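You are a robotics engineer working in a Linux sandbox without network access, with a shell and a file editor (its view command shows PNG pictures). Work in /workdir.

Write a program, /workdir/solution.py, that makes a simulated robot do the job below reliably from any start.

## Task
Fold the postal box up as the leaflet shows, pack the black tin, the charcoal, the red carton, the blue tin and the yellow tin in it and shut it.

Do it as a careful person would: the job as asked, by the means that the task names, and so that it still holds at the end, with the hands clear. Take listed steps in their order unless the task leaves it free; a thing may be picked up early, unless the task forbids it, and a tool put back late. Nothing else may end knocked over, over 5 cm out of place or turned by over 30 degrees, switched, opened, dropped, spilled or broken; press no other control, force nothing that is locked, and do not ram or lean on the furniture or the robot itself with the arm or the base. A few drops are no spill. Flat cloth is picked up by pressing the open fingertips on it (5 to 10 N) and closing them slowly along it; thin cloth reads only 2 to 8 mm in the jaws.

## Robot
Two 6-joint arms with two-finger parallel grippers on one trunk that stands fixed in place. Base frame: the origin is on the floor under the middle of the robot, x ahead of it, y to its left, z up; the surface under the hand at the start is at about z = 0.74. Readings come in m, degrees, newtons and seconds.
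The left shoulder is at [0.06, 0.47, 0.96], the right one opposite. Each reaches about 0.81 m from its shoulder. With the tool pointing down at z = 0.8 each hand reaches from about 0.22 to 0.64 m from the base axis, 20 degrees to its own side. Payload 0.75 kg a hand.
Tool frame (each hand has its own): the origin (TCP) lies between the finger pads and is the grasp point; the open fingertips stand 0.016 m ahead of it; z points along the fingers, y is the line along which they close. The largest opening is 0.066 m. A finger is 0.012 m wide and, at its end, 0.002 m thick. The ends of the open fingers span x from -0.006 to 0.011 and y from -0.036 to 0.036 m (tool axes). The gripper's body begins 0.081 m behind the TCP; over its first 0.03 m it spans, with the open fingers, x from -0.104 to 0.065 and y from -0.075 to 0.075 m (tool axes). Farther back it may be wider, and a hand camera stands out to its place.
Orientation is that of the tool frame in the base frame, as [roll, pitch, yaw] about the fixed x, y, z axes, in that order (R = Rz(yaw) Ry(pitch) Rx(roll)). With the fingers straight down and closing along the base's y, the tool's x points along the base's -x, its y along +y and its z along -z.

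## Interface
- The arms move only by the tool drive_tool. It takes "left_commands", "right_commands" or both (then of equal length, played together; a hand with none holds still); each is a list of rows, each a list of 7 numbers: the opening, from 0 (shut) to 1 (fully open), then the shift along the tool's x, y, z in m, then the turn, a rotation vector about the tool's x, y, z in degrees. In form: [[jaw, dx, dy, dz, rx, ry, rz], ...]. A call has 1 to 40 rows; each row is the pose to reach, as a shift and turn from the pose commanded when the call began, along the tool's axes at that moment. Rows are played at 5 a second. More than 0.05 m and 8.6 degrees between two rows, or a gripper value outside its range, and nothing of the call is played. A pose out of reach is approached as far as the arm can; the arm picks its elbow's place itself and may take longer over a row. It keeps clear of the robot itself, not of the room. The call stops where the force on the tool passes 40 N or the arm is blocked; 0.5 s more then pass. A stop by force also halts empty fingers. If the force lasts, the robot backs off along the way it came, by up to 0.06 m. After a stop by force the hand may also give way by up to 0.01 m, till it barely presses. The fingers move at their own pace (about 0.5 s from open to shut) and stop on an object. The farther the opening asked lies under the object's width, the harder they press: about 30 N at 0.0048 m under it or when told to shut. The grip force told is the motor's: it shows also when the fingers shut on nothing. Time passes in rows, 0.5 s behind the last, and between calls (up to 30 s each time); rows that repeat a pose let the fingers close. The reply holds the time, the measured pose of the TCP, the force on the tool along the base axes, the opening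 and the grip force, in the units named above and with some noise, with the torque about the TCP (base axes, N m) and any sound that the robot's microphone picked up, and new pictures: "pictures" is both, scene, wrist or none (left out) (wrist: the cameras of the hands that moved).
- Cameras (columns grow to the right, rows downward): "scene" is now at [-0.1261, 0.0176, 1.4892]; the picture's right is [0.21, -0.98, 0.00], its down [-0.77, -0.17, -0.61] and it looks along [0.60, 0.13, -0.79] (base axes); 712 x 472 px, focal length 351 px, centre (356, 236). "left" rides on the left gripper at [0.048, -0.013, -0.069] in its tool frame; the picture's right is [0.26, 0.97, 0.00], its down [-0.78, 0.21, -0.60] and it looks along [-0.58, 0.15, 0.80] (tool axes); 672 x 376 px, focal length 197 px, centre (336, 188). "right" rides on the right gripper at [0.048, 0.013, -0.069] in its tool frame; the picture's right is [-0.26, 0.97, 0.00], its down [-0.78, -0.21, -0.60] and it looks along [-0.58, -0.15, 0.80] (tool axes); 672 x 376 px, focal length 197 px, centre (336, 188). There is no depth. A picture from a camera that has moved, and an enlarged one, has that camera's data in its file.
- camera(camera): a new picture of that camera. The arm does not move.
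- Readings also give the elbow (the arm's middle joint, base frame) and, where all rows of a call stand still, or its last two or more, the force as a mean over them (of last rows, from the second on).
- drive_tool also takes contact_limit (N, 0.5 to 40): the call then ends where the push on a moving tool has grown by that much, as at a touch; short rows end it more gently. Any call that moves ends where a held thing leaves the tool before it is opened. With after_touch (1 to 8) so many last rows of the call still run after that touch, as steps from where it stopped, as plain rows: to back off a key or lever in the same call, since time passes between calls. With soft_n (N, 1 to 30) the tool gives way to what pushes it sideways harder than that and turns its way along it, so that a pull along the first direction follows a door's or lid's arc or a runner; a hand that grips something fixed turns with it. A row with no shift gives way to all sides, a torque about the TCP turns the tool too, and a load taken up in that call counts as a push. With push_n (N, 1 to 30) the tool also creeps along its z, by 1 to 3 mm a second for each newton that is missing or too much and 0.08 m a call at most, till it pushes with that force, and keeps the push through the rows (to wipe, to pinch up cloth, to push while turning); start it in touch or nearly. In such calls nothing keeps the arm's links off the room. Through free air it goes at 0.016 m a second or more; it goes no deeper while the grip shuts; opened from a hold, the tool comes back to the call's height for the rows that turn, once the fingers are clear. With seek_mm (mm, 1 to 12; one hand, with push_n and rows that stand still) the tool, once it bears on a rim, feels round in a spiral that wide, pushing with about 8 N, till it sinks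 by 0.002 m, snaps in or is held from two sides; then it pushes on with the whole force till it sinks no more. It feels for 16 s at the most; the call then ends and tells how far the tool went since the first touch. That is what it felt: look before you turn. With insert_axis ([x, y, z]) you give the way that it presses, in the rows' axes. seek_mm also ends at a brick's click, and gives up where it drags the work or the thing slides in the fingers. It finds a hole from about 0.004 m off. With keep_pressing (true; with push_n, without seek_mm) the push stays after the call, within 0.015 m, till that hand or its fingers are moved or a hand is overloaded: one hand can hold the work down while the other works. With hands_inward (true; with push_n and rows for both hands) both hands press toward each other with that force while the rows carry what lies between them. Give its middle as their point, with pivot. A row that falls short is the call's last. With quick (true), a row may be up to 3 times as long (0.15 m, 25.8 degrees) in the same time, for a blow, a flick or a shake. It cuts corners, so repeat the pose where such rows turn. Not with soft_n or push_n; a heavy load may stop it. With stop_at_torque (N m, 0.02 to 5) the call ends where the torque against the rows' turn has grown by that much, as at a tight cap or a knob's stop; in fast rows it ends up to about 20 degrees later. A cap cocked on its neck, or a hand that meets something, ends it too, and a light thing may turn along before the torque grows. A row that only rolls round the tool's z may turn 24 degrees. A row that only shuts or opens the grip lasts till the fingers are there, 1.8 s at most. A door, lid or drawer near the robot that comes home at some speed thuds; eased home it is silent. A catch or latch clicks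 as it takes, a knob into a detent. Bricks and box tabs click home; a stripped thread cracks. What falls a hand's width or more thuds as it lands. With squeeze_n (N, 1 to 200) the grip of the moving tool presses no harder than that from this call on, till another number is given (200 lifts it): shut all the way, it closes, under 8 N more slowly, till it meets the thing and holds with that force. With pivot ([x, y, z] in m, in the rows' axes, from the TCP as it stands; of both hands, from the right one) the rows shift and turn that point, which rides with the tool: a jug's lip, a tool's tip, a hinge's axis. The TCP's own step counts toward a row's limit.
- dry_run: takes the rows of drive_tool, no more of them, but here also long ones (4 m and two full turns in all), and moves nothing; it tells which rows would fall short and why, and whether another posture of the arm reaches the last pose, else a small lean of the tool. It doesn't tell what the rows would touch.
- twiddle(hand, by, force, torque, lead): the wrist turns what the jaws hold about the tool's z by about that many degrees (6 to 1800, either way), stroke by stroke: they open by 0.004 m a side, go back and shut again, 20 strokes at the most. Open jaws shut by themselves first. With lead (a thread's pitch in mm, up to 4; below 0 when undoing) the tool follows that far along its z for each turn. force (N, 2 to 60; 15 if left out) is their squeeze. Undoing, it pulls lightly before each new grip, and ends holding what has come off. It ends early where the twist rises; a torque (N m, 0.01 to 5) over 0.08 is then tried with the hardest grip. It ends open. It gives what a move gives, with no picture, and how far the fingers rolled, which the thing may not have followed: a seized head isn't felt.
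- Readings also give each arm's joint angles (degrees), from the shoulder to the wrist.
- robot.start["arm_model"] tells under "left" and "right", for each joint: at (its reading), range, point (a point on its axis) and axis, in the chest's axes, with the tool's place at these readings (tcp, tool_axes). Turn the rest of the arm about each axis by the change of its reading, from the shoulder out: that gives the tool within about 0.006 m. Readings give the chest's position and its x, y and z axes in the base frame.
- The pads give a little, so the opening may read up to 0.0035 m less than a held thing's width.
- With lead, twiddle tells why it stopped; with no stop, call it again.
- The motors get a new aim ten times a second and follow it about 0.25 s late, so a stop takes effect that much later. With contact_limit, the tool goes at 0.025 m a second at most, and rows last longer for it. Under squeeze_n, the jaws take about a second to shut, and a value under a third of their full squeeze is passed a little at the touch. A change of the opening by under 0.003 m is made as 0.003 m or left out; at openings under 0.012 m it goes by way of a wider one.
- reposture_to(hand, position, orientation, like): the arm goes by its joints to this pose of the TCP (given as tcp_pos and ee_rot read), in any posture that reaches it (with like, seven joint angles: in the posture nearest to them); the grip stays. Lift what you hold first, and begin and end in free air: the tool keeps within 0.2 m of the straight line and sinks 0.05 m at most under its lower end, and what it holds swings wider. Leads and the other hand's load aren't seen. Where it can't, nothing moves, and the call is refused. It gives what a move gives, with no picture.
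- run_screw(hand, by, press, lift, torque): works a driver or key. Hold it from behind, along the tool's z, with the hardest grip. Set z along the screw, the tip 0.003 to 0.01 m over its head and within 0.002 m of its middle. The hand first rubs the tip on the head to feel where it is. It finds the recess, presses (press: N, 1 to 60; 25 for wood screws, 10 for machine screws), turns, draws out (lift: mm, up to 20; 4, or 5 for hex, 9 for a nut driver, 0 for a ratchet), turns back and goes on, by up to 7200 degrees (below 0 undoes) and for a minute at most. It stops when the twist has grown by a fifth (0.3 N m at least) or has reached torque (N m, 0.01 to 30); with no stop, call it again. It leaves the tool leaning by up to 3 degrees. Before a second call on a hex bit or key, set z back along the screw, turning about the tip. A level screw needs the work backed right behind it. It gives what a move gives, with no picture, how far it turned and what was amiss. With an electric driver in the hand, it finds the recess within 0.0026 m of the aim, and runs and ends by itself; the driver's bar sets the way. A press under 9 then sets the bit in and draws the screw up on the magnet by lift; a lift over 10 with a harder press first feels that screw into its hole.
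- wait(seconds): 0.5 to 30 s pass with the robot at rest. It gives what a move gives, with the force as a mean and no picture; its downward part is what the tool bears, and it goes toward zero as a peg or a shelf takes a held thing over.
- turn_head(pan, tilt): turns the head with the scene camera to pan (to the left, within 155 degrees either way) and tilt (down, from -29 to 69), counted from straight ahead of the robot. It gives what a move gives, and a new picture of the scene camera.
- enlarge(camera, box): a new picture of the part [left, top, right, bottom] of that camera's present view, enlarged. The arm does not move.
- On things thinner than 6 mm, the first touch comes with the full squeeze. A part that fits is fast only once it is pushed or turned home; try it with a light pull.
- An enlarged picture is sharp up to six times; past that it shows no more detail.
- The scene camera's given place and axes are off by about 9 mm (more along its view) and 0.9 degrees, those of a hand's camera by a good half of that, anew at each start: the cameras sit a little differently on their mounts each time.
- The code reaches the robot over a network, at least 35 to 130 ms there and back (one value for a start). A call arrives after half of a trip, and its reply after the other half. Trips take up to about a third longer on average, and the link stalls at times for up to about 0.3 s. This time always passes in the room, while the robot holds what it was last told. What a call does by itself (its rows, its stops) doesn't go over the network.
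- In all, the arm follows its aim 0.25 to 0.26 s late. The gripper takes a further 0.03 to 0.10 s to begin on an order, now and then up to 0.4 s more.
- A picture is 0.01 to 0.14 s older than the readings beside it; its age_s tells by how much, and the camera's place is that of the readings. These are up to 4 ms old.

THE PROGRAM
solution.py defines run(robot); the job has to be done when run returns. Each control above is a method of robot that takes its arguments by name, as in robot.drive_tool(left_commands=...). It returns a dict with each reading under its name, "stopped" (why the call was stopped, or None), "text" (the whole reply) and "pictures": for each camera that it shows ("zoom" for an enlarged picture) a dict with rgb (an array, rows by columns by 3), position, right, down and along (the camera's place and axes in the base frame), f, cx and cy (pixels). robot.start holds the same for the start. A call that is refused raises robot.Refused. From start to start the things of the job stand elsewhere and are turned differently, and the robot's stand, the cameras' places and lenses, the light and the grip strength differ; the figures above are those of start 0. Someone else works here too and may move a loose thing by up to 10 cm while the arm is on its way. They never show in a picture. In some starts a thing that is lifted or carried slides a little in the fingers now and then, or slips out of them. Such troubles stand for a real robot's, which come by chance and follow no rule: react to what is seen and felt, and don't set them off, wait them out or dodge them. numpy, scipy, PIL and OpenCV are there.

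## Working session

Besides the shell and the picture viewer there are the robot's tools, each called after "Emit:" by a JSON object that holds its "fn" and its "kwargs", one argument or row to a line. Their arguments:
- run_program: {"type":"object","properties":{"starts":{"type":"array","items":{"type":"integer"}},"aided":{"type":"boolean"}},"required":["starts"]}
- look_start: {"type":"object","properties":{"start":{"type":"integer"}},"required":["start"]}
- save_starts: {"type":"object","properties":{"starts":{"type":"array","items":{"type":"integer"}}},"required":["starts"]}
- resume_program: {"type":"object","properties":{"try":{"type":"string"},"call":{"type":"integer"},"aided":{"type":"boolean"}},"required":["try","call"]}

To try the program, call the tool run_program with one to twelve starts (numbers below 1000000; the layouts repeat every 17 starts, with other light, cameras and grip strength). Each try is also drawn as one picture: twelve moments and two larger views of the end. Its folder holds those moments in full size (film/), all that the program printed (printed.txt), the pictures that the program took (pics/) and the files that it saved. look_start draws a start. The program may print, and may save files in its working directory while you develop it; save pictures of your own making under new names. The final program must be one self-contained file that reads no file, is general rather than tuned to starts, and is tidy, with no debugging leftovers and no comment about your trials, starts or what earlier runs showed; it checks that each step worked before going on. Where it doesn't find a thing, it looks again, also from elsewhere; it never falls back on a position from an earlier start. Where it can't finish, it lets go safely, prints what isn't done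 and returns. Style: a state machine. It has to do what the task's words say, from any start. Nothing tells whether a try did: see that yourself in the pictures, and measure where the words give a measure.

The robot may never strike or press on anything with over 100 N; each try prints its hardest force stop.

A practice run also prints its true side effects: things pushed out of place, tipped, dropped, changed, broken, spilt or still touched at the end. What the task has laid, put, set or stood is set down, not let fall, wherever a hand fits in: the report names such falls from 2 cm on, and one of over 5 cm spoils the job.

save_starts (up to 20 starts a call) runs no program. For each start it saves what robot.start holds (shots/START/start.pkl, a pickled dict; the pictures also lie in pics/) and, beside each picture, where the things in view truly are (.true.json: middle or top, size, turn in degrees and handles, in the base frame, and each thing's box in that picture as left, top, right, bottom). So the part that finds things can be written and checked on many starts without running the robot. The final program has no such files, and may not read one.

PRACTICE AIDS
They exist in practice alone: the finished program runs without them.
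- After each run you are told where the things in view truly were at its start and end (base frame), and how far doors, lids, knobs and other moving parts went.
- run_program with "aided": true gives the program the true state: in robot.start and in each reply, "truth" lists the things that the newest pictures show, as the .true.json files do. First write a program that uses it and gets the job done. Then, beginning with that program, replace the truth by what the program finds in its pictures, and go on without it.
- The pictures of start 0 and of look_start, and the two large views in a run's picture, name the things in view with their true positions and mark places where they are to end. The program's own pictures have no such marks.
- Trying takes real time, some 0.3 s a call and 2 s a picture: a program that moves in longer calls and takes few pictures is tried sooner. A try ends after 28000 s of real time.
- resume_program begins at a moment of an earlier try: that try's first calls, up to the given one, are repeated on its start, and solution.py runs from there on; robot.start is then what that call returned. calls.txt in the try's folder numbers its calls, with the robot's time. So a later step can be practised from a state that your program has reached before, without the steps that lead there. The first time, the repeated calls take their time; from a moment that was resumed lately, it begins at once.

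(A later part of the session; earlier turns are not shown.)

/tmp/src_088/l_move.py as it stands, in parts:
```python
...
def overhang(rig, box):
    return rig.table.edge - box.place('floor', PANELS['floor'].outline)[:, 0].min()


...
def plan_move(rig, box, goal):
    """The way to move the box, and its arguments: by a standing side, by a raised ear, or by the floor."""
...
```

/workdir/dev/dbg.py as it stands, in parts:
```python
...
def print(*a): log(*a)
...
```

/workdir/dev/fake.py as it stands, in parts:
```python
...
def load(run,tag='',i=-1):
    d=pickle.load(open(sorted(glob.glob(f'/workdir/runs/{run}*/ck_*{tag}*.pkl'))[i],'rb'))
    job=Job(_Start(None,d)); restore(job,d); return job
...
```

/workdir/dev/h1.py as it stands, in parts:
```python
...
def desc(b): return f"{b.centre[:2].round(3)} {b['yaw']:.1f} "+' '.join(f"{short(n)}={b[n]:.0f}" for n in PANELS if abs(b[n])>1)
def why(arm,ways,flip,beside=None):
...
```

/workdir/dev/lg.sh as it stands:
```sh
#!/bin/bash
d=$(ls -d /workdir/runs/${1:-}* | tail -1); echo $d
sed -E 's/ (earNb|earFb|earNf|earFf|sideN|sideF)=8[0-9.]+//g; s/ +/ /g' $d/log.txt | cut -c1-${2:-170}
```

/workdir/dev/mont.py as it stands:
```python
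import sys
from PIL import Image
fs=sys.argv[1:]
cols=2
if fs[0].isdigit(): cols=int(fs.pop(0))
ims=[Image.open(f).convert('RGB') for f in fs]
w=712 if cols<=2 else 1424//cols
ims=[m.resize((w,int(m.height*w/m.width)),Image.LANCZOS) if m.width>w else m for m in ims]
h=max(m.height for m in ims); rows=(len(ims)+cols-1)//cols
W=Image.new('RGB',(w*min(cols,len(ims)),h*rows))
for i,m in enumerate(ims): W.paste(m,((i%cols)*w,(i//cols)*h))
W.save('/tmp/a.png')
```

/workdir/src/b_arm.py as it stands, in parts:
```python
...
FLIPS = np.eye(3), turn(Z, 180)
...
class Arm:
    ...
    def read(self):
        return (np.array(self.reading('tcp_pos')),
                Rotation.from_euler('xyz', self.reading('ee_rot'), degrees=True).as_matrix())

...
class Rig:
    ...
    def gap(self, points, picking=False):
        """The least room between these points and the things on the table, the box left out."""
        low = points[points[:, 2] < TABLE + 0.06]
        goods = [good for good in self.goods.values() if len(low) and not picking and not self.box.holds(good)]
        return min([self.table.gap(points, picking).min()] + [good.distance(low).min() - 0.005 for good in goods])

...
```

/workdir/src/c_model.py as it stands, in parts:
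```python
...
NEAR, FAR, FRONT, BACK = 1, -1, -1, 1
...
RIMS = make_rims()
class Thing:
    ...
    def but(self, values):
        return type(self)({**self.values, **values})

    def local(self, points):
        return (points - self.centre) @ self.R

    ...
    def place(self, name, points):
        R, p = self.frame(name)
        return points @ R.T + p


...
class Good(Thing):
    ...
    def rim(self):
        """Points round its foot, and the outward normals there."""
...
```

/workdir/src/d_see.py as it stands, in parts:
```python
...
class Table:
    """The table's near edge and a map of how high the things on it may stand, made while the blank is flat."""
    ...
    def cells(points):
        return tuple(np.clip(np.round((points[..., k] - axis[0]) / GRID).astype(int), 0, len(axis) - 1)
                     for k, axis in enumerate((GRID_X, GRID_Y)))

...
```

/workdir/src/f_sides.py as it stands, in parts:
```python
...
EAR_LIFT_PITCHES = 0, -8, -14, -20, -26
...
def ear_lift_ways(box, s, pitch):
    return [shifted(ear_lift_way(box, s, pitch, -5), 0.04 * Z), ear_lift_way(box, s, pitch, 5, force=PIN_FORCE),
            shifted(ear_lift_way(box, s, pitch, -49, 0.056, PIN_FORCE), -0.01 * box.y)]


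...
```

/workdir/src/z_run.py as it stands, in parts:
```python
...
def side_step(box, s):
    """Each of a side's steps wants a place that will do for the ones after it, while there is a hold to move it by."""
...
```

Emit:
{"fn": "run_program", "kwargs": {
  "starts": [117,121,122,123,124,125,127,128],
  "aided": true
}}

```text
start 117: the program ran to its end; ended at 1062 s after 593 calls; force stops 0; side effects: none; picture: runs/098_start117/film.png
truly, at the start (base frame, m): postal box middle [0.428, -0.114, 0.741], turned 179.0 degrees; black tin middle [0.551, 0.138, 0.758], turned -85.0 degrees; postal box inside top [0.428, -0.116, 0.743], turned 179.0 degrees; charcoal middle [0.476, 0.141, 0.758], turned -92.0 degrees; red carton middle [0.411, 0.143, 0.757], turned -99.0 degrees; blue tin middle [0.348, 0.181, 0.758], turned -92.0 degrees; yellow tin middle [0.315, 0.112, 0.758], turned -92.0 degrees; postal box right side middle [0.307, -0.111, 0.741], turned to 0.0 degrees (shut 90.0, open 0.0); postal box right back ear middle [0.305, -0.217, 0.741], turned to 0.0 degrees (shut 90.0, open 0.0); postal box right front ear middle [0.309, -0.004, 0.741], turned to -0.0 degrees (shut 90.0, open 0.0); postal box back wall middle [0.425, -0.22, 0.741], turned to -0.0 degrees (shut 90.0, open 0.0); postal box front wall middle [0.43, -0.008, 0.741], turned to -0.0 degrees (shut 90.0, open 0.0); order board middle [0.431, 0.142, 0.744], turned -92.0 degrees; postal box wall top middle [0.43, 0.019, 0.741], turned to -0.0 degrees (shut 90.0, open 0.0); top rail middle [0.35, 0.35, 0.746], turned -90.0 degrees; postal box inner wall middle [0.431, 0.046, 0.741], turned to 0.0 degrees (shut 90.0, open 0.0)
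truly, at the end (base frame, m): postal box middle [0.36, -0.058, 0.741], turned -172.0 degrees; black tin middle [0.362, -0.085, 0.753], turned -83.0 degrees; postal box inside top [0.36, -0.059, 0.743], turned -172.0 degrees; charcoal middle [0.42, -0.074, 0.753], turned -79.0 degrees; red carton middle [0.31, -0.09, 0.752], turned -83.0 degrees; blue tin middle [0.365, -0.013, 0.753], turned -85.0 degrees; yellow tin middle [0.31, -0.022, 0.753], turned 107.0 degrees; ledge peg middle [0.334, 0.49, 0.747], turned -90.0 degrees; wing nut middle [0.335, 0.542, 0.749], turned -90.0 degrees; top rail middle [0.35, 0.35, 0.746], turned -90.0 degrees; folded yellow painting shirt middle [0.46, -0.625, 0.771], turned -89.0 degrees; wing nut middle [0.335, 0.608, 0.749], turned -90.0 degrees; folded yellow painting shirt middle [0.47, -0.621, 0.75], turned -91.0 degrees; easel foot middle [0.5, 0.42, 0.766], turned -90.0 degrees; ledge peg middle [0.334, 0.66, 0.747], turned -90.0 degrees; weighted easel sole middle [0.485, 0.575, 0.754], turned -90.0 degrees
truly, parts that move: postal box right side turns from 90 (shut) to 0 (open) degrees: 0 at the start, -0.7 to 148.5 on the way, 89.8 at the end; postal box right back ear turns from 90 (shut) to 0 (open) degrees: 0 at the start, -30.1 to 153.4 on the way, 89.5 at the end; postal box right front ear turns from 90 (shut) to 0 (open) degrees: -0 at the start, -28.5 to 146.9 on the way, 89.6 at the end; postal box back wall turns from 90 (shut) to 0 (open) degrees: -0 at the start, -1.3 to 90.5 on the way, 87.5 at the end; postal box front wall turns from 90 (shut) to 0 (open) degrees: -0 at the start, -1.6 to 90.6 on the way, 89.4 at the end; postal box wall top turns from 90 (shut) to 0 (open) degrees: -0 at the start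, -0.4 to 97.2 on the way, 93.6 at the end; postal box inner wall turns from 90 (shut) to 0 (open) degrees: 0 at the start, 0 to 111.2 on the way, 85.5 at the end; postal box lid flap turns from 90 (shut) to 0 (open) degrees: 0 at the start, -16.7 to 117.6 on the way, 85.2 at the end
calls 593 t=1062 last: shut the lid; again: {'recover': 3, 'pack the charcoal': 2, 'pack the yellow tin': 2}
   fold fold the inner wall down: a hand fell short of its path
   pack pack the charcoal: it slipped from the fingers
   pack pack the yellow tin: it slipped from the fingers

start 121: the program ran to its end; ended at 1112 s after 640 calls; force stops 0; side effects: none; picture: runs/098_start121/film.png
truly, at the start (base frame, m): postal box middle [0.443, -0.089, 0.741], turned -180.0 degrees; black tin middle [0.576, 0.196, 0.758], turned -84.0 degrees; postal box inside top [0.443, -0.091, 0.743], turned -180.0 degrees; charcoal middle [0.501, 0.197, 0.758], turned -91.0 degrees; red carton middle [0.436, 0.198, 0.757], turned -98.0 degrees; blue tin middle [0.371, 0.235, 0.758], turned -91.0 degrees; yellow tin middle [0.34, 0.165, 0.758], turned -91.0 degrees; postal box right side middle [0.323, -0.09, 0.741], turned to 0.0 degrees (shut 90.0, open 0.0); easel upright middle [0.506, 0.413, 0.749], turned -90.0 degrees; picture ledge middle [0.505, 0.322, 0.748], turned 0.0 degrees; easel foot middle [0.5, 0.47, 0.766], turned -90.0 degrees; postal box right back ear middle [0.324, -0.195, 0.741], turned to 0.0 degrees (shut 90.0, open 0.0); postal box right front ear middle [0.322, 0.017, 0.741], turned to -0.0 degrees (shut 90.0, open 0.0); top rail middle [0.35, 0.4, 0.746], turned -90.0 degrees; postal box back wall middle [0.444, -0.195, 0.741], turned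 to -0.0 degrees (shut 90.0, open 0.0); postal box front wall middle [0.442, 0.017, 0.741], turned to -0.0 degrees (shut 90.0, open 0.0)
truly, at the end (base frame, m): postal box middle [0.368, -0.06, 0.741], turned -171.0 degrees; black tin middle [0.374, -0.094, 0.753], turned -80.0 degrees; postal box inside top [0.369, -0.061, 0.743], turned -171.0 degrees; charcoal middle [0.428, -0.075, 0.753], turned -81.0 degrees; red carton middle [0.32, -0.097, 0.752], turned -82.0 degrees; blue tin middle [0.373, -0.016, 0.753], turned -82.0 degrees; yellow tin middle [0.318, -0.026, 0.753], turned -83.0 degrees; top rail middle [0.35, 0.4, 0.746], turned -90.0 degrees; ledge peg middle [0.334, 0.54, 0.747], turned -90.0 degrees; folded yellow painting shirt middle [0.46, -0.575, 0.771], turned -89.0 degrees; wing nut middle [0.335, 0.592, 0.749], turned -90.0 degrees; folded yellow painting shirt middle [0.47, -0.571, 0.75], turned -91.0 degrees; easel foot middle [0.5, 0.47, 0.766], turned -90.0 degrees; wing nut middle [0.335, 0.658, 0.749], turned -90.0 degrees; easel upright middle [0.506, 0.413, 0.749], turned -90.0 degrees; weighted easel sole middle [0.485, 0.625, 0.754], turned -90.0 degrees
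truly, parts that move: postal box right side turns from 90 (shut) to 0 (open) degrees: 0 at the start, -0.7 to 150.6 on the way, 89.9 at the end; postal box right back ear turns from 90 (shut) to 0 (open) degrees: 0 at the start, -38 to 154.4 on the way, 89.5 at the end; postal box right front ear turns from 90 (shut) to 0 (open) degrees: -0 at the start, -36.9 to 147.6 on the way, 89.6 at the end; postal box back wall turns from 90 (shut) to 0 (open) degrees: -0 at the start, -0.8 to 90.5 on the way, 87.4 at the end; postal box front wall turns from 90 (shut) to 0 (open) degrees: -0 at the start, -3.8 to 90.5 on the way, 89.4 at the end; postal box lid flap turns from 90 (shut) to 0 (open) degrees: 0 at the start, -19 to 118.4 on the way, 85.7 at the end; postal box left back ear turns from 90 (shut) to 0 (open) degrees: 0 at the start, -32.9 to 153.4 on the way, 89.4 at the end; postal box lid turns from 90 (shut) to 0 (open) degrees: 0 at the start, -0.5 to 94.1 on the way, 94 at the end
calls 640 t=1112 last: shut the lid; again: {'pack the charcoal': 3, 'recover': 2}
   reach pack the charcoal: the charcoal is not where it was
   pack pack the charcoal: it slipped from the fingers

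start 122: the program ran to its end; ended at 1134 s after 616 calls; force stops 0; side effects: none; picture: runs/098_start122/film.png
truly, at the start (base frame, m): postal box middle [0.441, -0.194, 0.742], turned -150.0 degrees; black tin middle [0.546, 0.134, 0.758], turned -84.0 degrees; postal box inside top [0.442, -0.195, 0.743], turned -150.0 degrees; charcoal middle [0.471, 0.135, 0.758], turned -91.0 degrees; red carton middle [0.406, 0.135, 0.757], turned -98.0 degrees; blue tin middle [0.342, 0.172, 0.758], turned -91.0 degrees; yellow tin middle [0.311, 0.102, 0.758], turned -91.0 degrees; postal box right front ear middle [0.283, -0.162, 0.742], turned to -0.0 degrees (shut 90.0, open 0.0); postal box front wall middle [0.387, -0.102, 0.742], turned to -0.0 degrees (shut 90.0, open 0.0); postal box wall top middle [0.373, -0.079, 0.742], turned to 0.0 degrees (shut 90.0, open 0.0); postal box inner wall middle [0.36, -0.056, 0.742], turned to 0.0 degrees (shut 90.0, open 0.0); order board middle [0.426, 0.135, 0.744], turned -91.0 degrees; postal box right side middle [0.337, -0.255, 0.742], turned to -0.0 degrees (shut 90.0, open 0.0); postal box left front ear middle [0.49, -0.04, 0.742], turned to -0.0 degrees (shut 90.0, open 0.0); top rail middle [0.35, 0.35, 0.746], turned -90.0 degrees; postal box left side middle [0.545, -0.132, 0.742], turned to -0.0 degrees (shut 90.0, open 0.0)
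truly, at the end (base frame, m): postal box middle [0.353, -0.047, 0.741], turned -175.0 degrees; black tin middle [0.356, -0.076, 0.753], turned -85.0 degrees; charcoal middle [0.417, -0.066, 0.753], turned -85.0 degrees; red carton middle [0.303, -0.081, 0.752], turned -85.0 degrees; blue tin middle [0.359, -0.003, 0.753], turned -85.0 degrees; yellow tin middle [0.303, -0.011, 0.753], turned -86.0 degrees; ledge peg middle [0.334, 0.49, 0.747], turned -90.0 degrees; wing nut middle [0.335, 0.542, 0.749], turned -90.0 degrees; top rail middle [0.35, 0.35, 0.746], turned -90.0 degrees; folded yellow painting shirt middle [0.46, -0.625, 0.771], turned -89.0 degrees; wing nut middle [0.335, 0.608, 0.749], turned -90.0 degrees; folded yellow painting shirt middle [0.47, -0.621, 0.75], turned -91.0 degrees; easel foot middle [0.5, 0.42, 0.766], turned -90.0 degrees; ledge peg middle [0.334, 0.66, 0.747], turned -90.0 degrees; weighted easel sole middle [0.485, 0.575, 0.754], turned -90.0 degrees; easel upright middle [0.506, 0.363, 0.749], turned -90.0 degrees
truly, parts that move: postal box right front ear turns from 90 (shut) to 0 (open) degrees: -0 at the start, -28.5 to 146.2 on the way, 89.6 at the end; postal box front wall turns from 90 (shut) to 0 (open) degrees: -0 at the start, -1.6 to 90.5 on the way, 89.4 at the end; postal box wall top turns from 90 (shut) to 0 (open) degrees: 0 at the start, -0.3 to 97.6 on the way, 90.9 at the end; postal box inner wall turns from 90 (shut) to 0 (open) degrees: 0 at the start, 0 to 110.3 on the way, 88.3 at the end; postal box right side turns from 90 (shut) to 0 (open) degrees: -0 at the start, -0.8 to 148.5 on the way, 89.4 at the end; postal box left front ear turns from 90 (shut) to 0 (open) degrees: -0 at the start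, -35.3 to 145.9 on the way, 89.6 at the end; postal box left side turns from 90 (shut) to 0 (open) degrees: -0 at the start, -0.5 to 150.2 on the way, 90.4 at the end; postal box right lid wing turns from 90 (shut) to 0 (open) degrees: 0 at the start, 0 to 151.3 on the way, 88.5 at the end
calls 616 t=1134 last: shut the lid; again: {'pack the yellow tin': 2}
   pack pack the yellow tin: it slipped from the fingers

start 123: the program ran to its end; ended at 1130 s after 632 calls; force stops 0; side effects: none; picture: runs/098_start123/film.png
truly, at the start (base frame, m): postal box middle [0.423, -0.18, 0.741], turned -170.0 degrees; black tin middle [0.571, 0.11, 0.758], turned -80.0 degrees; postal box inside top [0.424, -0.181, 0.743], turned -170.0 degrees; charcoal middle [0.496, 0.106, 0.758], turned -88.0 degrees; red carton middle [0.431, 0.103, 0.757], turned -94.0 degrees; blue tin middle [0.365, 0.137, 0.758], turned -87.0 degrees; yellow tin middle [0.338, 0.065, 0.758], turned -87.0 degrees; postal box right front ear middle [0.286, -0.095, 0.741], turned to -0.0 degrees (shut 90.0, open 0.0); postal box wall top middle [0.4, -0.049, 0.741], turned to -0.0 degrees (shut 90.0, open 0.0); postal box front wall middle [0.405, -0.076, 0.741], turned to -0.0 degrees (shut 90.0, open 0.0); postal box inner wall middle [0.395, -0.022, 0.741], turned to -0.0 degrees (shut 90.0, open 0.0); postal box right side middle [0.305, -0.201, 0.741], turned to 0.0 degrees (shut 90.0, open 0.0); order board middle [0.451, 0.104, 0.744], turned -87.0 degrees; top rail middle [0.35, 0.35, 0.746], turned -90.0 degrees; picture ledge middle [0.505, 0.272, 0.748], turned 0.0 degrees; postal box right back ear middle [0.323, -0.305, 0.741], turned to 0.0 degrees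 (shut 90.0, open 0.0)
truly, at the end (base frame, m): postal box middle [0.349, -0.067, 0.741], turned -180.0 degrees; black tin middle [0.35, -0.103, 0.753], turned -88.0 degrees; postal box inside top [0.349, -0.069, 0.743], turned -180.0 degrees; charcoal middle [0.408, -0.091, 0.753], turned -88.0 degrees; red carton middle [0.296, -0.094, 0.752], turned -89.0 degrees; blue tin middle [0.359, -0.024, 0.753], turned -86.0 degrees; yellow tin middle [0.304, -0.024, 0.753], turned -85.0 degrees; ledge peg middle [0.334, 0.49, 0.747], turned -90.0 degrees; wing nut middle [0.335, 0.542, 0.749], turned -90.0 degrees; top rail middle [0.35, 0.35, 0.746], turned -90.0 degrees; folded yellow painting shirt middle [0.46, -0.625, 0.771], turned -89.0 degrees; wing nut middle [0.335, 0.608, 0.749], turned -90.0 degrees; folded yellow painting shirt middle [0.47, -0.621, 0.75], turned -91.0 degrees; easel foot middle [0.5, 0.42, 0.766], turned -90.0 degrees; ledge peg middle [0.334, 0.66, 0.747], turned -90.0 degrees; easel upright middle [0.506, 0.363, 0.749], turned -90.0 degrees
truly, parts that move: postal box right front ear turns from 90 (shut) to 0 (open) degrees: -0 at the start, -29 to 146 on the way, 89.6 at the end; postal box wall top turns from 90 (shut) to 0 (open) degrees: -0 at the start, -0.3 to 96.6 on the way, 94.3 at the end; postal box front wall turns from 90 (shut) to 0 (open) degrees: -0 at the start, -1.6 to 90.5 on the way, 89.4 at the end; postal box inner wall turns from 90 (shut) to 0 (open) degrees: -0 at the start, -0 to 108.9 on the way, 84.8 at the end; postal box right side turns from 90 (shut) to 0 (open) degrees: 0 at the start, -0.5 to 148.6 on the way, 89.8 at the end; postal box right back ear turns from 90 (shut) to 0 (open) degrees: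 0 at the start, -30.7 to 152.7 on the way, 89.6 at the end; postal box right lid wing turns from 90 (shut) to 0 (open) degrees: 0 at the start, -0.6 to 149.8 on the way, 88.6 at the end; postal box lid flap turns from 90 (shut) to 0 (open) degrees: 0 at the start, -18.3 to 117.6 on the way, 86.3 at the end
calls 632 t=1130 last: shut the lid; again: {'pack the black tin': 6, 'recover': 4, ('gone', 'black tin'): 3, 'pack the charcoal': 4}
   pack pack the black tin: it slipped from the fingers
   reach pack the black tin: the black tin is not where it was
   reach pack the black tin: the black tin is not where it was
   pack pack the charcoal: it slipped from the fingers

start 124: the program ran to its end; ended at 1114 s after 667 calls; force stops 0; side effects: post board is still touched; picture: runs/098_start124/film.png
truly, at the start (base frame, m): postal box middle [0.385, -0.185, 0.741], turned 172.0 degrees; black tin middle [0.53, 0.088, 0.758], turned -81.0 degrees; postal box inside top [0.385, -0.186, 0.743], turned 172.0 degrees; charcoal middle [0.455, 0.085, 0.758], turned -88.0 degrees; red carton middle [0.39, 0.083, 0.757], turned -95.0 degrees; blue tin middle [0.324, 0.116, 0.758], turned -88.0 degrees; yellow tin middle [0.296, 0.045, 0.758], turned -88.0 degrees; postal box right front ear middle [0.28, -0.062, 0.741], turned to -0.0 degrees (shut 90.0, open 0.0); postal box front wall middle [0.399, -0.08, 0.741], turned to -0.0 degrees (shut 90.0, open 0.0); postal box right side middle [0.265, -0.169, 0.741], turned to 0.0 degrees (shut 90.0, open 0.0); postal box wall top middle [0.403, -0.053, 0.741], turned to -0.0 degrees (shut 90.0, open 0.0); postal box inner wall middle [0.406, -0.026, 0.741], turned to -0.0 degrees (shut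 90.0, open 0.0); postal box right back ear middle [0.252, -0.273, 0.741], turned to 0.0 degrees (shut 90.0, open 0.0); postal box back wall middle [0.371, -0.29, 0.741], turned to -0.0 degrees (shut 90.0, open 0.0); postal box left front ear middle [0.519, -0.094, 0.741], turned to -0.0 degrees (shut 90.0, open 0.0); postal box left side middle [0.505, -0.201, 0.741], turned to 0.0 degrees (shut 90.0, open 0.0)
truly, at the end (base frame, m): postal box middle [0.324, -0.034, 0.741], turned 175.0 degrees; black tin middle [0.324, -0.066, 0.753], turned -92.0 degrees; postal box inside top [0.324, -0.035, 0.743], turned 175.0 degrees; charcoal middle [0.383, -0.056, 0.753], turned -93.0 degrees; red carton middle [0.301, 0.02, 0.778], turned -95.0 degrees; blue tin middle [0.329, 0.15, 0.758], turned -94.0 degrees; yellow tin middle [0.294, 0.082, 0.758], turned -94.0 degrees; order board middle [0.411, 0.108, 0.744], turned -95.0 degrees; postal box front wall middle [0.331, 0.048, 0.766], turned to 89.4 degrees (shut 90.0, open 0.0); postal box wall top middle [0.331, 0.045, 0.789], turned to 94.3 degrees (shut 90.0, open 0.0); postal box inner wall middle [0.331, 0.041, 0.765], turned to 84.8 degrees (shut 90.0, open 0.0); picture ledge middle [0.455, 0.222, 0.748], turned 0.0 degrees; top rail middle [0.3, 0.3, 0.746], turned -90.0 degrees; easel upright middle [0.456, 0.313, 0.749], turned -90.0 degrees; postal box right side middle [0.228, -0.026, 0.766], turned to 90.0 degrees (shut 90.0, open 0.0); postal box left side middle [0.421, -0.041, 0.766], turned to 89.7 degrees (shut 90.0, open 0.0)
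truly, parts that move: postal box right front ear turns from 90 (shut) to 0 (open) degrees: -0 at the start, -28.1 to 146.9 on the way, 89.6 at the end; postal box front wall turns from 90 (shut) to 0 (open) degrees: -0 at the start, -2.5 to 90.5 on the way, 89.4 at the end; postal box right side turns from 90 (shut) to 0 (open) degrees: 0 at the start, -0.9 to 148.4 on the way, 90 at the end; postal box wall top turns from 90 (shut) to 0 (open) degrees: -0 at the start, -0.3 to 97.7 on the way, 94.3 at the end; postal box inner wall turns from 90 (shut) to 0 (open) degrees: -0 at the start, -0 to 109.3 on the way, 84.8 at the end; postal box right back ear turns from 90 (shut) to 0 (open) degrees: 0 at the start, -29.8 to 154.6 on the way, 90.5 at the end; postal box back wall turns from 90 (shut) to 0 (open) degrees: -0 at the start, -1 to 36.2 on the way, 35.6 at the end; postal box left front ear turns from 90 (shut) to 0 (open) degrees: -0 at the start, -39.9 to 145.3 on the way, 89.6 at the end
halted too many setbacks
calls 666 t=1114 last: pack the blue tin; again: {'pack the black tin': 3, 'recover': 16, 'pack the charcoal': 2, 'pack the red carton': 16, ('gone', 'red carton'): 13}
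   pack pack the black tin: it slipped from the fingers
   pack pack the charcoal: it slipped from the fingers
   pack pack the red carton: it slipped from the fingers
   reach pack the red carton: the red carton is not where it was
   reach pack the red carton: the red carton is not where it was
   pack pack the red carton: something is in the way under the left hand
   reach pack the red carton: the red carton is not where it was
   reach pack the red carton: the red carton is not where it was

start 125: the program ran to its end; ended at 1099 s after 606 calls; force stops 0; side effects: none; picture: runs/098_start125/film.png
truly, at the start (base frame, m): postal box middle [0.453, -0.114, 0.741], turned -178.0 degrees; black tin middle [0.544, 0.149, 0.758], turned -82.0 degrees; postal box inside top [0.453, -0.116, 0.743], turned -178.0 degrees; charcoal middle [0.469, 0.147, 0.758], turned -89.0 degrees; red carton middle [0.404, 0.146, 0.757], turned -96.0 degrees; blue tin middle [0.338, 0.181, 0.758], turned -89.0 degrees; yellow tin middle [0.309, 0.11, 0.758], turned -89.0 degrees; postal box right front ear middle [0.328, -0.011, 0.741], turned to -0.0 degrees (shut 90.0, open 0.0); postal box right side middle [0.332, -0.119, 0.741], turned to 0.0 degrees (shut 90.0, open 0.0); postal box right back ear middle [0.337, -0.224, 0.741], turned to 0.0 degrees (shut 90.0, open 0.0); postal box front wall middle [0.448, -0.008, 0.741], turned to -0.0 degrees (shut 90.0, open 0.0); postal box wall top middle [0.447, 0.019, 0.741], turned to -0.0 degrees (shut 90.0, open 0.0); postal box inner wall middle [0.446, 0.046, 0.741], turned to 0.0 degrees (shut 90.0, open 0.0); order board middle [0.424, 0.146, 0.744], turned -89.0 degrees; postal box back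 wall middle [0.457, -0.219, 0.741], turned to -0.0 degrees (shut 90.0, open 0.0); postal box right lid wing middle [0.351, -0.328, 0.741], turned to 0.0 degrees (shut 90.0, open 0.0)
truly, at the end (base frame, m): postal box middle [0.351, -0.039, 0.741], turned -174.0 degrees; black tin middle [0.355, -0.065, 0.753], turned -84.0 degrees; postal box inside top [0.351, -0.04, 0.743], turned -174.0 degrees; charcoal middle [0.413, -0.053, 0.753], turned -84.0 degrees; red carton middle [0.299, -0.07, 0.752], turned -85.0 degrees; blue tin middle [0.358, 0.007, 0.753], turned -121.0 degrees; yellow tin middle [0.302, 0.002, 0.753], turned -82.0 degrees; ledge peg middle [0.334, 0.49, 0.747], turned -90.0 degrees; wing nut middle [0.335, 0.542, 0.749], turned -90.0 degrees; top rail middle [0.35, 0.35, 0.746], turned -90.0 degrees; folded yellow painting shirt middle [0.46, -0.625, 0.771], turned -89.0 degrees; wing nut middle [0.335, 0.608, 0.749], turned -90.0 degrees; folded yellow painting shirt middle [0.47, -0.621, 0.75], turned -91.0 degrees; ledge peg middle [0.334, 0.66, 0.747], turned -90.0 degrees; easel foot middle [0.5, 0.42, 0.766], turned -90.0 degrees; weighted easel sole middle [0.485, 0.575, 0.754], turned -90.0 degrees
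truly, parts that move: postal box right front ear turns from 90 (shut) to 0 (open) degrees: -0 at the start, -32.2 to 146.7 on the way, 89.6 at the end; postal box right side turns from 90 (shut) to 0 (open) degrees: 0 at the start, -0.5 to 149.4 on the way, 89.8 at the end; postal box right back ear turns from 90 (shut) to 0 (open) degrees: 0 at the start, -33.6 to 154.2 on the way, 89.5 at the end; postal box front wall turns from 90 (shut) to 0 (open) degrees: -0 at the start, -1.4 to 90.5 on the way, 89.4 at the end; postal box wall top turns from 90 (shut) to 0 (open) degrees: -0 at the start, -0.3 to 97.5 on the way, 93.2 at the end; postal box inner wall turns from 90 (shut) to 0 (open) degrees: 0 at the start, 0 to 109.8 on the way, 85.9 at the end; postal box back wall turns from 90 (shut) to 0 (open) degrees: -0 at the start, -1 to 90.5 on the way, 87.4 at the end; postal box right lid wing turns from 90 (shut) to 0 (open) degrees: 0 at the start, -0.5 to 151.5 on the way, 88.4 at the end
calls 606 t=1099 last: shut the lid; again: {'pack the red carton': 2, 'recover': 2, 'pack the blue tin': 2}
   pack pack the red carton: it slipped from the fingers
   pack pack the blue tin: it slipped from the fingers

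start 127: the program ran to its end; ended at 1171 s after 676 calls; force stops 0; side effects: none; picture: runs/098_start127/film.png
truly, at the start (base frame, m): postal box middle [0.499, -0.282, 0.741], turned -158.0 degrees; black tin middle [0.599, 0.057, 0.758], turned -83.0 degrees; postal box inside top [0.499, -0.284, 0.743], turned -158.0 degrees; charcoal middle [0.524, 0.057, 0.758], turned -91.0 degrees; red carton middle [0.459, 0.058, 0.757], turned -97.0 degrees; blue tin middle [0.394, 0.094, 0.758], turned -90.0 degrees; yellow tin middle [0.364, 0.024, 0.758], turned -90.0 degrees; postal box back wall middle [0.538, -0.38, 0.741], turned to -0.0 degrees (shut 90.0, open 0.0); postal box right side middle [0.387, -0.327, 0.741], turned to 0.0 degrees (shut 90.0, open 0.0); postal box right back ear middle [0.426, -0.425, 0.741], turned to 0.0 degrees (shut 90.0, open 0.0); postal box lid middle [0.576, -0.473, 0.741], turned to 0.0 degrees (shut 90.0, open 0.0); postal box front wall middle [0.459, -0.184, 0.741], turned to -0.0 degrees (shut 90.0, open 0.0); postal box left side middle [0.611, -0.237, 0.741], turned to 0.0 degrees (shut 90.0, open 0.0); postal box left back ear middle [0.65, -0.335, 0.741], turned to 0.0 degrees (shut 90.0, open 0.0); postal box right lid wing middle [0.475, -0.518, 0.741], turned to 0.0 degrees (shut 90.0, open 0.0); postal box right front ear middle [0.347, -0.228, 0.741], turned to -0.0 degrees (shut 90.0, open 0.0)
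truly, at the end (base frame, m): postal box middle [0.392, -0.116, 0.741], turned -179.0 degrees; black tin middle [0.393, -0.146, 0.753], turned -90.0 degrees; postal box inside top [0.392, -0.118, 0.743], turned -179.0 degrees; charcoal middle [0.451, -0.143, 0.753], turned -84.0 degrees; red carton middle [0.339, -0.143, 0.752], turned -89.0 degrees; blue tin middle [0.401, -0.075, 0.753], turned -90.0 degrees; yellow tin middle [0.345, -0.077, 0.753], turned -89.0 degrees; wing nut middle [0.385, 0.442, 0.749], turned -90.0 degrees; wing nut middle [0.385, 0.508, 0.749], turned -90.0 degrees; ledge peg middle [0.384, 0.39, 0.747], turned -90.0 degrees; ledge peg middle [0.384, 0.56, 0.747], turned -90.0 degrees; picture clamp middle [0.388, 0.633, 0.749], turned -90.0 degrees; top rail middle [0.4, 0.25, 0.746], turned -90.0 degrees; weighted easel sole middle [0.535, 0.475, 0.754], turned -90.0 degrees; folded yellow painting shirt middle [0.51, -0.725, 0.771], turned -89.0 degrees; mast knob middle [0.357, 0.715, 0.748], turned -90.0 degrees
truly, parts that move: postal box back wall turns from 90 (shut) to 0 (open) degrees: -0 at the start, -1.2 to 90.5 on the way, 87.4 at the end; postal box right side turns from 90 (shut) to 0 (open) degrees: 0 at the start, -0.8 to 151.4 on the way, 89.9 at the end; postal box right back ear turns from 90 (shut) to 0 (open) degrees: 0 at the start, -40.7 to 152.3 on the way, 89.4 at the end; postal box lid turns from 90 (shut) to 0 (open) degrees: 0 at the start, -0.5 to 93.9 on the way, 93.7 at the end; postal box front wall turns from 90 (shut) to 0 (open) degrees: -0 at the start, -2.4 to 90.5 on the way, 89.4 at the end; postal box left side turns from 90 (shut) to 0 (open) degrees: 0 at the start, -0.1 to 152.8 on the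 way, 90.9 at the end; postal box left back ear turns from 90 (shut) to 0 (open) degrees: 0 at the start, -45.2 to 151.4 on the way, 89.5 at the end; postal box right lid wing turns from 90 (shut) to 0 (open) degrees: 0 at the start, -0.3 to 152 on the way, 89.1 at the end
calls 676 t=1171 last: shut the lid; again: {'pack the charcoal': 6, 'recover': 3, ('shifted', 'charcoal'): 3, ('slid', 'charcoal'): 3}
   pack pack the charcoal: it slipped from the fingers
   pack pack the charcoal: the charcoal has slid in the fingers
   pack pack the charcoal: the charcoal has slid in the fingers

start 128: the program ran to its end; ended at 98 s after 114 calls; force stops 0; side effects: none; picture: runs/098_start128/film.png
truly, at the start (base frame, m): postal box middle [0.359, -0.235, 0.741], turned 161.0 degrees; black tin middle [0.529, 0.053, 0.758], turned -78.0 degrees; postal box inside top [0.358, -0.236, 0.743], turned 161.0 degrees; charcoal middle [0.454, 0.047, 0.758], turned -86.0 degrees; red carton middle [0.389, 0.041, 0.757], turned -92.0 degrees; blue tin middle [0.322, 0.072, 0.758], turned -85.0 degrees; yellow tin middle [0.298, -0.001, 0.758], turned -85.0 degrees; order board middle [0.409, 0.043, 0.744], turned -85.0 degrees; picture ledge middle [0.455, 0.172, 0.748], turned 0.0 degrees; top rail middle [0.3, 0.25, 0.746], turned -90.0 degrees; postal box left side middle [0.473, -0.274, 0.741], turned to 0.0 degrees (shut 90.0, open 0.0); postal box left back ear middle [0.438, -0.373, 0.741], turned to 0.0 degrees (shut 90.0, open 0.0); easel upright middle [0.456, 0.263, 0.749], turned -90.0 degrees; postal box back wall middle [0.324, -0.335, 0.741], turned to -0.0 degrees (shut 90.0, open 0.0); postal box inner wall middle [0.411, -0.083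, 0.741], turned to -0.0 degrees (shut 90.0, open 0.0); postal box right front ear middle [0.28, -0.094, 0.741], turned to -0.0 degrees (shut 90.0, open 0.0)
truly, at the end (base frame, m): postal box middle [0.359, -0.235, 0.741], turned 161.0 degrees; black tin middle [0.529, 0.053, 0.758], turned -78.0 degrees; postal box inside top [0.358, -0.236, 0.743], turned 161.0 degrees; charcoal middle [0.454, 0.047, 0.758], turned -86.0 degrees; red carton middle [0.389, 0.041, 0.757], turned -92.0 degrees; blue tin middle [0.322, 0.072, 0.758], turned -85.0 degrees; yellow tin middle [0.298, -0.001, 0.758], turned -85.0 degrees; wing nut middle [0.285, 0.442, 0.749], turned -90.0 degrees; wing nut middle [0.285, 0.508, 0.749], turned -90.0 degrees; ledge peg middle [0.284, 0.39, 0.747], turned -90.0 degrees; postal box lid flap middle [0.259, -0.52, 0.741], turned to 0.0 degrees (shut 90.0, open 0.0); ledge peg middle [0.284, 0.56, 0.747], turned -90.0 degrees; weighted easel sole middle [0.435, 0.475, 0.754], turned -90.0 degrees; postal box lid middle [0.291, -0.429, 0.741], turned to -0.0 degrees (shut 90.0, open 0.0); postal box left lid wing middle [0.394, -0.469, 0.741], turned to 0.0 degrees (shut 90.0, open 0.0); folded yellow painting shirt middle [0.41, -0.725, 0.771], turned -89.0 degrees
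truly, parts that move: postal box left side turns from 90 (shut) to 0 (open) degrees: 0 at the start, 0 to 0 on the way, 0 at the end; postal box left back ear turns from 90 (shut) to 0 (open) degrees: 0 at the start, 0 to 0 on the way, 0 at the end; postal box back wall turns from 90 (shut) to 0 (open) degrees: -0 at the start, -0 to -0 on the way, -0 at the end; postal box inner wall turns from 90 (shut) to 0 (open) degrees: -0 at the start, -0 to -0 on the way, -0 at the end; postal box right front ear turns from 90 (shut) to 0 (open) degrees: -0 at the start, -0 to -0 on the way, -0 at the end; postal box lid flap turns from 90 (shut) to 0 (open) degrees: 0 at the start, 0 to 0 on the way, 0 at the end; postal box lid turns from 90 (shut) to 0 (open) degrees: -0 at the start, -0 to -0 on the way, -0 at the end; postal box left lid wing turns from 90 (shut) to 0 (open) degrees: 0 at the start, 0 to 0 on the way, 0 at the end
calls 114 t=98 last: lift the back ear of the near side; again: {('move', 'lift the back ear of the near side'): 5, 'recover': 4}
   move_box lift the back ear of the near side: there is no room for the next fold
   move_box lift the back ear of the near side: there is no room for the next fold
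   move_box lift the back ear of the near side: there is no room for the next fold
   move_box lift the back ear of the near side: there is no room for the next fold
```

```bash
cd /workdir; bash dev/lg.sh 098_start128 200 | head -24; cat src/l_move.py; cat dev/sim.py; cat dev/simall.sh
```

```text
/workdir/runs/098_start128
 set by [ 0.3454 -0.2425 0.74 ] [ 0.3454 -0.2425 0.74 ] [-0.002 -0.005 0.0047] [0.3095 0.051 0.163 ]
[5] survey 0.79 t=4.8 true [0.359, -0.235] 161, est [ 0.345 -0.243] 161.1
 fits black tin [0. 0.41 0.82]
 black tin [0.514 0.042 0.748] yaw -168 err [-15. -11.2 -10. ] 0 tilt 0
 fits charcoal [0. 0.48 0.89 0.77]
 charcoal [0.439 0.036 0.748] yaw -175 err [-14.7 -11.4 -10. ] 1 tilt 0
 red carton [0.375 0.03 0.748] yaw 178 err [-13.5 -11. -9. ] 0 tilt 0
 fits blue tin [0. 0.38 0.81]
 blue tin [0.307 0.06 0.748] yaw -180 err [-15.3 -11.9 -10. ] -5 tilt 0
 fits yellow tin [0. 0.4 0.71]
 yellow tin [ 0.283 -0.011 0.748] yaw -180 err [-14.6 -9.9 -10. ] -5 tilt 0
agree [0.93 0.82 0.78 0.84 0.9 0.64 0.84 0.91 0.72 0.8 0.89 0.95 0.91 0.9 ]
 set by [ 0.3454 -0.2426 0.74 ] [ 0.3452 -0.2353 0.74 ] [-0.0033 -0.0005 0.0049] [0.3307 0.0586 0.4663]
[53] survey 0.79 t=46.4 true [0.359, -0.235] 161, est [ 0.345 -0.235] 161.3
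agree [0.9 0.93 0.77 0.96 0.9 0.96 0.93 0.8 0.83 0.9 0.84 0.87]
 fits black tin [0. 0.41 0.84]
 black tin [0.513 0.05 0.748] yaw -167 err [-16.5 -2.9 -10. ] 1 tilt 0
 fits charcoal [0. 0.49 0.87 0.76]
 charcoal [0.438 0.043 0.748] yaw -175 err [-16.1 -3.6 -10. ] 1 tilt 0
 red carton [0.374 0.037 0.748] yaw 178 err [-15. -3.7 -9. ] 0 tilt 0
 fits blue tin [0. 0.38 0.81]
 blue tin [0.305 0.067 0.748] yaw -180 err [-16.9 -4.8 -10. ] -5 tilt 0
 fits yellow tin [0. 0.4 0.73]


# ------------------------------------------------------------ moving the box
# Each fold is within the arms' reach only at some places, so the right hand slides the box there first.

PLACES = np.array(list(itertools.product(np.arange(0.33, 0.5, 0.0125), np.arange(-0.3, 0, 0.008), range(150, 211, 6))))

# Where a step is best done; how near the box may come to other things there, and how far it may overhang the table.
Place = namedtuple('Place', 'x y yaw margin overhang', defaults=[0.008, 0.004])


def overhang(rig, box):
    return rig.table.edge - box.place('floor', PANELS['floor'].outline)[:, 0].min()


def slide(box, goal):
    """The box at small steps on its way to another place."""
    change = {'x': goal['x'] - box['x'], 'y': goal['y'] - box['y'], 'yaw': wrap(goal['yaw'] - box['yaw'])}
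    size = max(math.hypot(change['x'], change['y']) / 0.01, abs(change['yaw']) / 3, 1)
    return [box.but({name: box[name] + t * d for name, d in change.items()}) for t in steps(0, 1, 1 / size)]


def drag_way(box, y, force=0):
    return tip_way(box(0, y, CARD), tool_axes(box.y), 0, force=-force * Z)


def carry_by_side(rig, goal, *grasp):
    arm, box = rig.right, rig.box
    take_side(arm, box, *grasp, [hold_way(goal, *grasp)])
    arm.move(*[hold_way(b, *grasp) for b in slide(box, goal)])
    leave_side(arm)


def carry_by_ear(rig, goal, s, pitch):
    arm, box = rig.right, rig.box
    ways = [wrench_way(b, s, pitch, box['side', s]) for b in slide(box, goal)]
    take_ear(arm, box, s, pitch, ways[-1:])
    arm.move(*ways)
    leave_ear(arm)


def drag(rig, goal, y):
    """Slide the blank, without turning it, under the tips of the shut fingers."""
    arm, box = rig.right, rig.box
    anchor(arm, [shifted(drag_way(box, y), h * Z) for h in (0.07, 0.009)] + [drag_way(box, y, 9)], None)
    arm.move(*[shifted(arm.way, b.centre - box.centre) for b in slide(box, goal)])
    lift_anchor(arm)


def plan_move(rig, box, goal):
    """The way to move the box, and its arguments: by a standing side, by a raised ear, or by the floor."""
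    ends = box, goal
    for s, y, pitch in itertools.product((NEAR, FAR), (0.03, -0.03), (0, 15, 30)):
        if box['side', s] > 70 and rig.right.can([hold_way(b, s, y, pitch, rise=h) for b in ends for h in (0, 0.065)]):
            return carry_by_side, s, y, pitch
    for s, pitch in itertools.product((NEAR, FAR), WRENCH_PITCHES):
        if (box['side', s] < 42 and box['ear', s, BACK] > 15
                and rig.right.can([way for b in ends for way in wrench_ways(b, s, pitch)[:2]])):
            return carry_by_ear, s, pitch
    for y in (0.04, 0.0) if abs(wrap(goal['yaw'] - box['yaw'])) < 0.1 and box['front'] < 30 else ():
        if rig.right.can([shifted(drag_way(b, y, 9), h * Z) for b in ends for h in (0, 0.07)]):
            return drag, y
    raise Setback('the box offers no hold')


def choose_place(rig, liked, plan):
    """The free place nearest to the liked one at which a plan can be made, and how to get the box there."""
    box = rig.box
    outline = box.local(np.vstack([box.place(name, rim[0][::2]) for name, rim in RIMS.items()]))

    def room(b):
        return min(rig.gap(b.place('floor', outline)) - liked.margin, liked.overhang - overhang(rig, b))

    def works(b):
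        with suppress(Setback):
            return plan(rig, b)

    turnable = any(box['side', s] > 70 or box['side', s] < 42 and box['ear', s, BACK] > 15 for s in (NEAR, FAR))
    places = PLACES if turnable else np.unique(PLACES * (1, 1, 0) + (0, 0, box['yaw'] % 360), axis=0)
    places = places[np.argsort(np.linalg.norm((places - liked[:3]) / (0.01, 0.015, 4), axis=1))]
    least, fallback, tried = min(-0.004, room(box) - 0.002), None, 0
    for goal in (box.but(dict(zip(('x', 'y', 'yaw'), place))) for place in places):
        if room(goal) < 0:
            continue
        tried += 1
        if tried > (60 if fallback else 1200):
            break
        if works(goal) and min(map(room, slide(box, goal))) >= least:
            with suppress(Setback):
                move = goal, *plan_move(rig, box, goal)
                fallback = fallback or move
                if all(works(goal.but({'x': goal['x'] + dx, 'y': goal['y'] + dy}))
                       for dx, dy in ((0.005, -0.004), (-0.005, 0.004), (0.004, 0.005), (-0.004, -0.005))):
                    return move
    if fallback is None:
        raise Setback('there is no room for the next fold')
    return fallback
exec(open('/workdir/dev/fake.py').read())
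def moved(rig,goal):
    for n,g in rig.goods.items():
        if rig.box.holds(g):
            x,y,z=goal(*rig.box.local(g.centre)); rig.goods[n]=g.but({'x':x,'y':y,'z':z,'yaw':g['yaw']+goal['yaw']-rig.box['yaw']})
    rig.box=goal
def sim(s):
    job=fake_job(s); rig=job.rig; job.sight.find_goods=lambda:0; out=[]; T0=time.time()
    for _ in range(60):
        t0=time.time(); st=job.decide()
        if st is None: out.append('DONE'); break
        if st=='find_goods':
            try:
                st=job.choose_good()
            except Setback as e: out.append(f'STUCK {e}'); break
        step=job.step; plan=None if st=='move_box' else job.plan_for(step); nm=''.join(w[0] for w in step.name.split() if w!='the')
        if plan is None:
            try: goal,move,*how=choose_place(rig,step.place,step.plan)
            except Setback as e: out.append(f'STUCK at {step.name}: {e} ({time.time()-t0:.0f}s)'); break
            out.append(f"<{move.__name__[-4:]} {goal['x']:.3f} {goal['y']:.3f} {goal['yaw']:.0f} {time.time()-t0:.0f}s>"); moved(rig,goal); continue
        out.append(nm)
        if st=='reach': job.packed[plan[0].good.name]=rig.box.local(plan[1].good.centre); rig.goods[plan[0].good.name]=plan[1].good; t,u=plan; out[-1]+=f'({int(t.flip[0,0]<0)},{t.pitch},{t.offset*1000:.0f},{t.lean}/{u.lean})'
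        else: rig.box=rig.box.but(step.outcomes[0]); job.seatings+=step is SEAT_STEP; job.tries[step.name]+=1; rig.clicks+=step is TUCK_STEP
    print(s,f'edge {rig.table.edge:.3f} {time.time()-T0:.0f}s',' '.join(out),flush=True)
for s in sys.argv[1:]: sim(int(s))
cd /workdir; A=(${@:-0 1 2 4 5 6 7 8 9 10 11 12 13 14 15 16}); printf "%s\n" "${A[@]}" | timeout 560 xargs -P2 -n1 python3 dev/sim.py 2>&1 | sort -n | sed -E 's/<side /</g; s/ 0s>/>/g; s/0\././g; s/(lbeo[nf]s|b[nf]s|r[nf]s) //g'
```

```bash
cd /workdir; cat > dev/t128.py <<'EOF'
exec(open('/workdir/dev/h1.py').read())
job=load('098_start128','',0); rig=job.rig; box=rig.box
print(desc(box),'edge',rig.table.edge,'overhang',overhang(rig,box)); print(rig.right.errors, rig.left.errors)
outline = box.local(np.vstack([box.place(name, rim[0][::2]) for name, rim in RIMS.items()]))
for s in (NEAR,FAR):
    st=side_step(box,s)
    print(s,'xs',np.arange(0.33,0.5,0.0125))
    for y in np.arange(-0.3,-0.17,0.016):
        r=''
        for x in np.arange(0.33,0.5,0.0125):
            b=box.but({'x':x,'y':y}); g=rig.gap(b.place('floor',outline))-0.008; o=0.004-overhang(rig,b)
            try: st.plan(rig,b); k='#'
            except Setback: k='.'
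            try: plan_move(rig,box,b); m=' '
            except Setback: m='m'
            r+=k+('g' if g<0 else 'o' if o<0 else ' ')+m+'|'
        print('%.3f'%y,r)
for p in EAR_LIFT_PITCHES: print(p,[why(rig.right,ear_lift_ways(box,FAR,p),f) for f in FLIPS])
for p in EAR_LIFT_PITCHES: print(p,[why(rig.right,ear_lift_ways(box,NEAR,p),f) for f in FLIPS])
im=np.dstack([np.clip(rig.table.apart*4000,0,200),rig.table.height*800,0*rig.table.apart]).astype(np.uint8)
i,j=Table.cells(box.place('floor',outline)); im[i,j]=(0,0,255)
cv2.imwrite('/tmp/m.png',cv2.resize(im[::-1,::-1],None,fx=2.2,fy=2.2))
EOF
python3 dev/t128.py; python3 dev/mont.py 2 /tmp/m.png $(ls runs/098_start128/pics/*_scene.png | tail -1)
```

```text
[ 0.345 -0.235] 161.3  edge 0.24000000000000013 overhang 0.012261009660140182
[-0.142  0.081  0.44   1.319  1.864  0.601  0.    -0.001 -0.002  0.212 -0.067 -0.011  0.191  0.596  0.022 -0.003  0.001  0.   ] [-0.107 -0.294 -0.166 -0.647  3.983  2.058 -0.003 -0.009 -0.003 -0.05   0.471 -0.01  -0.059 -0.639 -0.073 -0.01   0.     0.004]
1 xs [0.33  0.343 0.355 0.368 0.38  0.393 0.405 0.418 0.43  0.443 0.455 0.468 0.48  0.493]
-0.300 .g |.g |.g |.g |.g |.g |.g |#g |#g |#g |#g |#g |#g |#g |
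-0.284 .o |.o |.  |.  |.  |.  |.  |#g |#g |#g |#g |#g |#g |#g |
-0.268 .o |.o |.  |.  |.  |.  |.  |#g |#g |#g |#g |#g |#g |#g |
-0.252 .o |.o |.  |.  |.  |.  |.g |#g |#g |#g |#g |#g |#g |#g |
-0.236 .g |.o |.  |.  |.  |.  |.g |#g |#g |#g |#g |#g |#g |#g |
-0.220 .g |.g |.g |.g |.g |.g |.g |#g |#g |#g |#g |#g |#g |#g |
-0.204 .g |.g |.g |.g |.g |.g |.g |#g |#g |#g |#g |#g |#g |#g |
-0.188 .g |.g |.g |.g |.g |.g |.g |#g |#g |#g |#g |#g |#g |#g |
-0.172 .g |.g |.g |.g |.g |.g |.g |#g |#g |#g |#g |#g |#g |#g |
-1 xs [0.33  0.343 0.355 0.368 0.38  0.393 0.405 0.418 0.43  0.443 0.455 0.468 0.48  0.493]
-0.300 #g |#g |#g |#g |#g |#g |#g |#g |#g |#g |#g |#g |#g |.g |
-0.284 #o |#o |#  |#  |#  |#  |#  |#g |#g |#g |#g |#g |#g |.g |
-0.268 #o |#o |#  |#  |#  |#  |#  |#g |#g |#g |#g |#g |.g |.g |
-0.252 #o |#o |#  |#  |#  |#  |#g |#g |#g |#g |#g |#g |.g |.g |
-0.236 #g |#o |#  |#  |#  |#  |#g |#g |#g |#g |#g |#g |.g |.g |
-0.220 #g |#g |#g |#g |#g |#g |#g |#g |#g |#g |#g |#g |.g |.g |
-0.204 #g |#g |#g |#g |#g |#g |#g |#g |#g |#g |#g |#g |.g |.g |
-0.188 #g |#g |#g |#g |#g |#g |#g |#g |#g |#g |#g |.g |.g |.g |
-0.172 #g |#g |#g |#g |#g |#g |#g |#g |#g |#g |.g |.g |.g |.g |
0 ['ok', 'ok']
-8 ['ok', 'ok']
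-14 ['ok', 'ok']
-20 ['straight=2@1', 'straight=2@1']
-26 ['straight=1@1', 'straight=0@1']
0 ['plate=39@1 straight=1@1 lee=6@1', 'plate=46@2 straight=1@1 lee=6@1']
-8 ['plate=45@1 straight=2@1 lee=6@1', 'plate=56@2 straight=2@1 lee=6@1']
-14 ['plate=52@1 lee=6@1', 'plate=64@2 lee=6@1']
-20 ['plate=60@1 lee=6@1', 'plate=73@2 lee=6@1']
-26 ['plate=68@1 lee=6@1', 'plate=82@2 lee=6@1']
```

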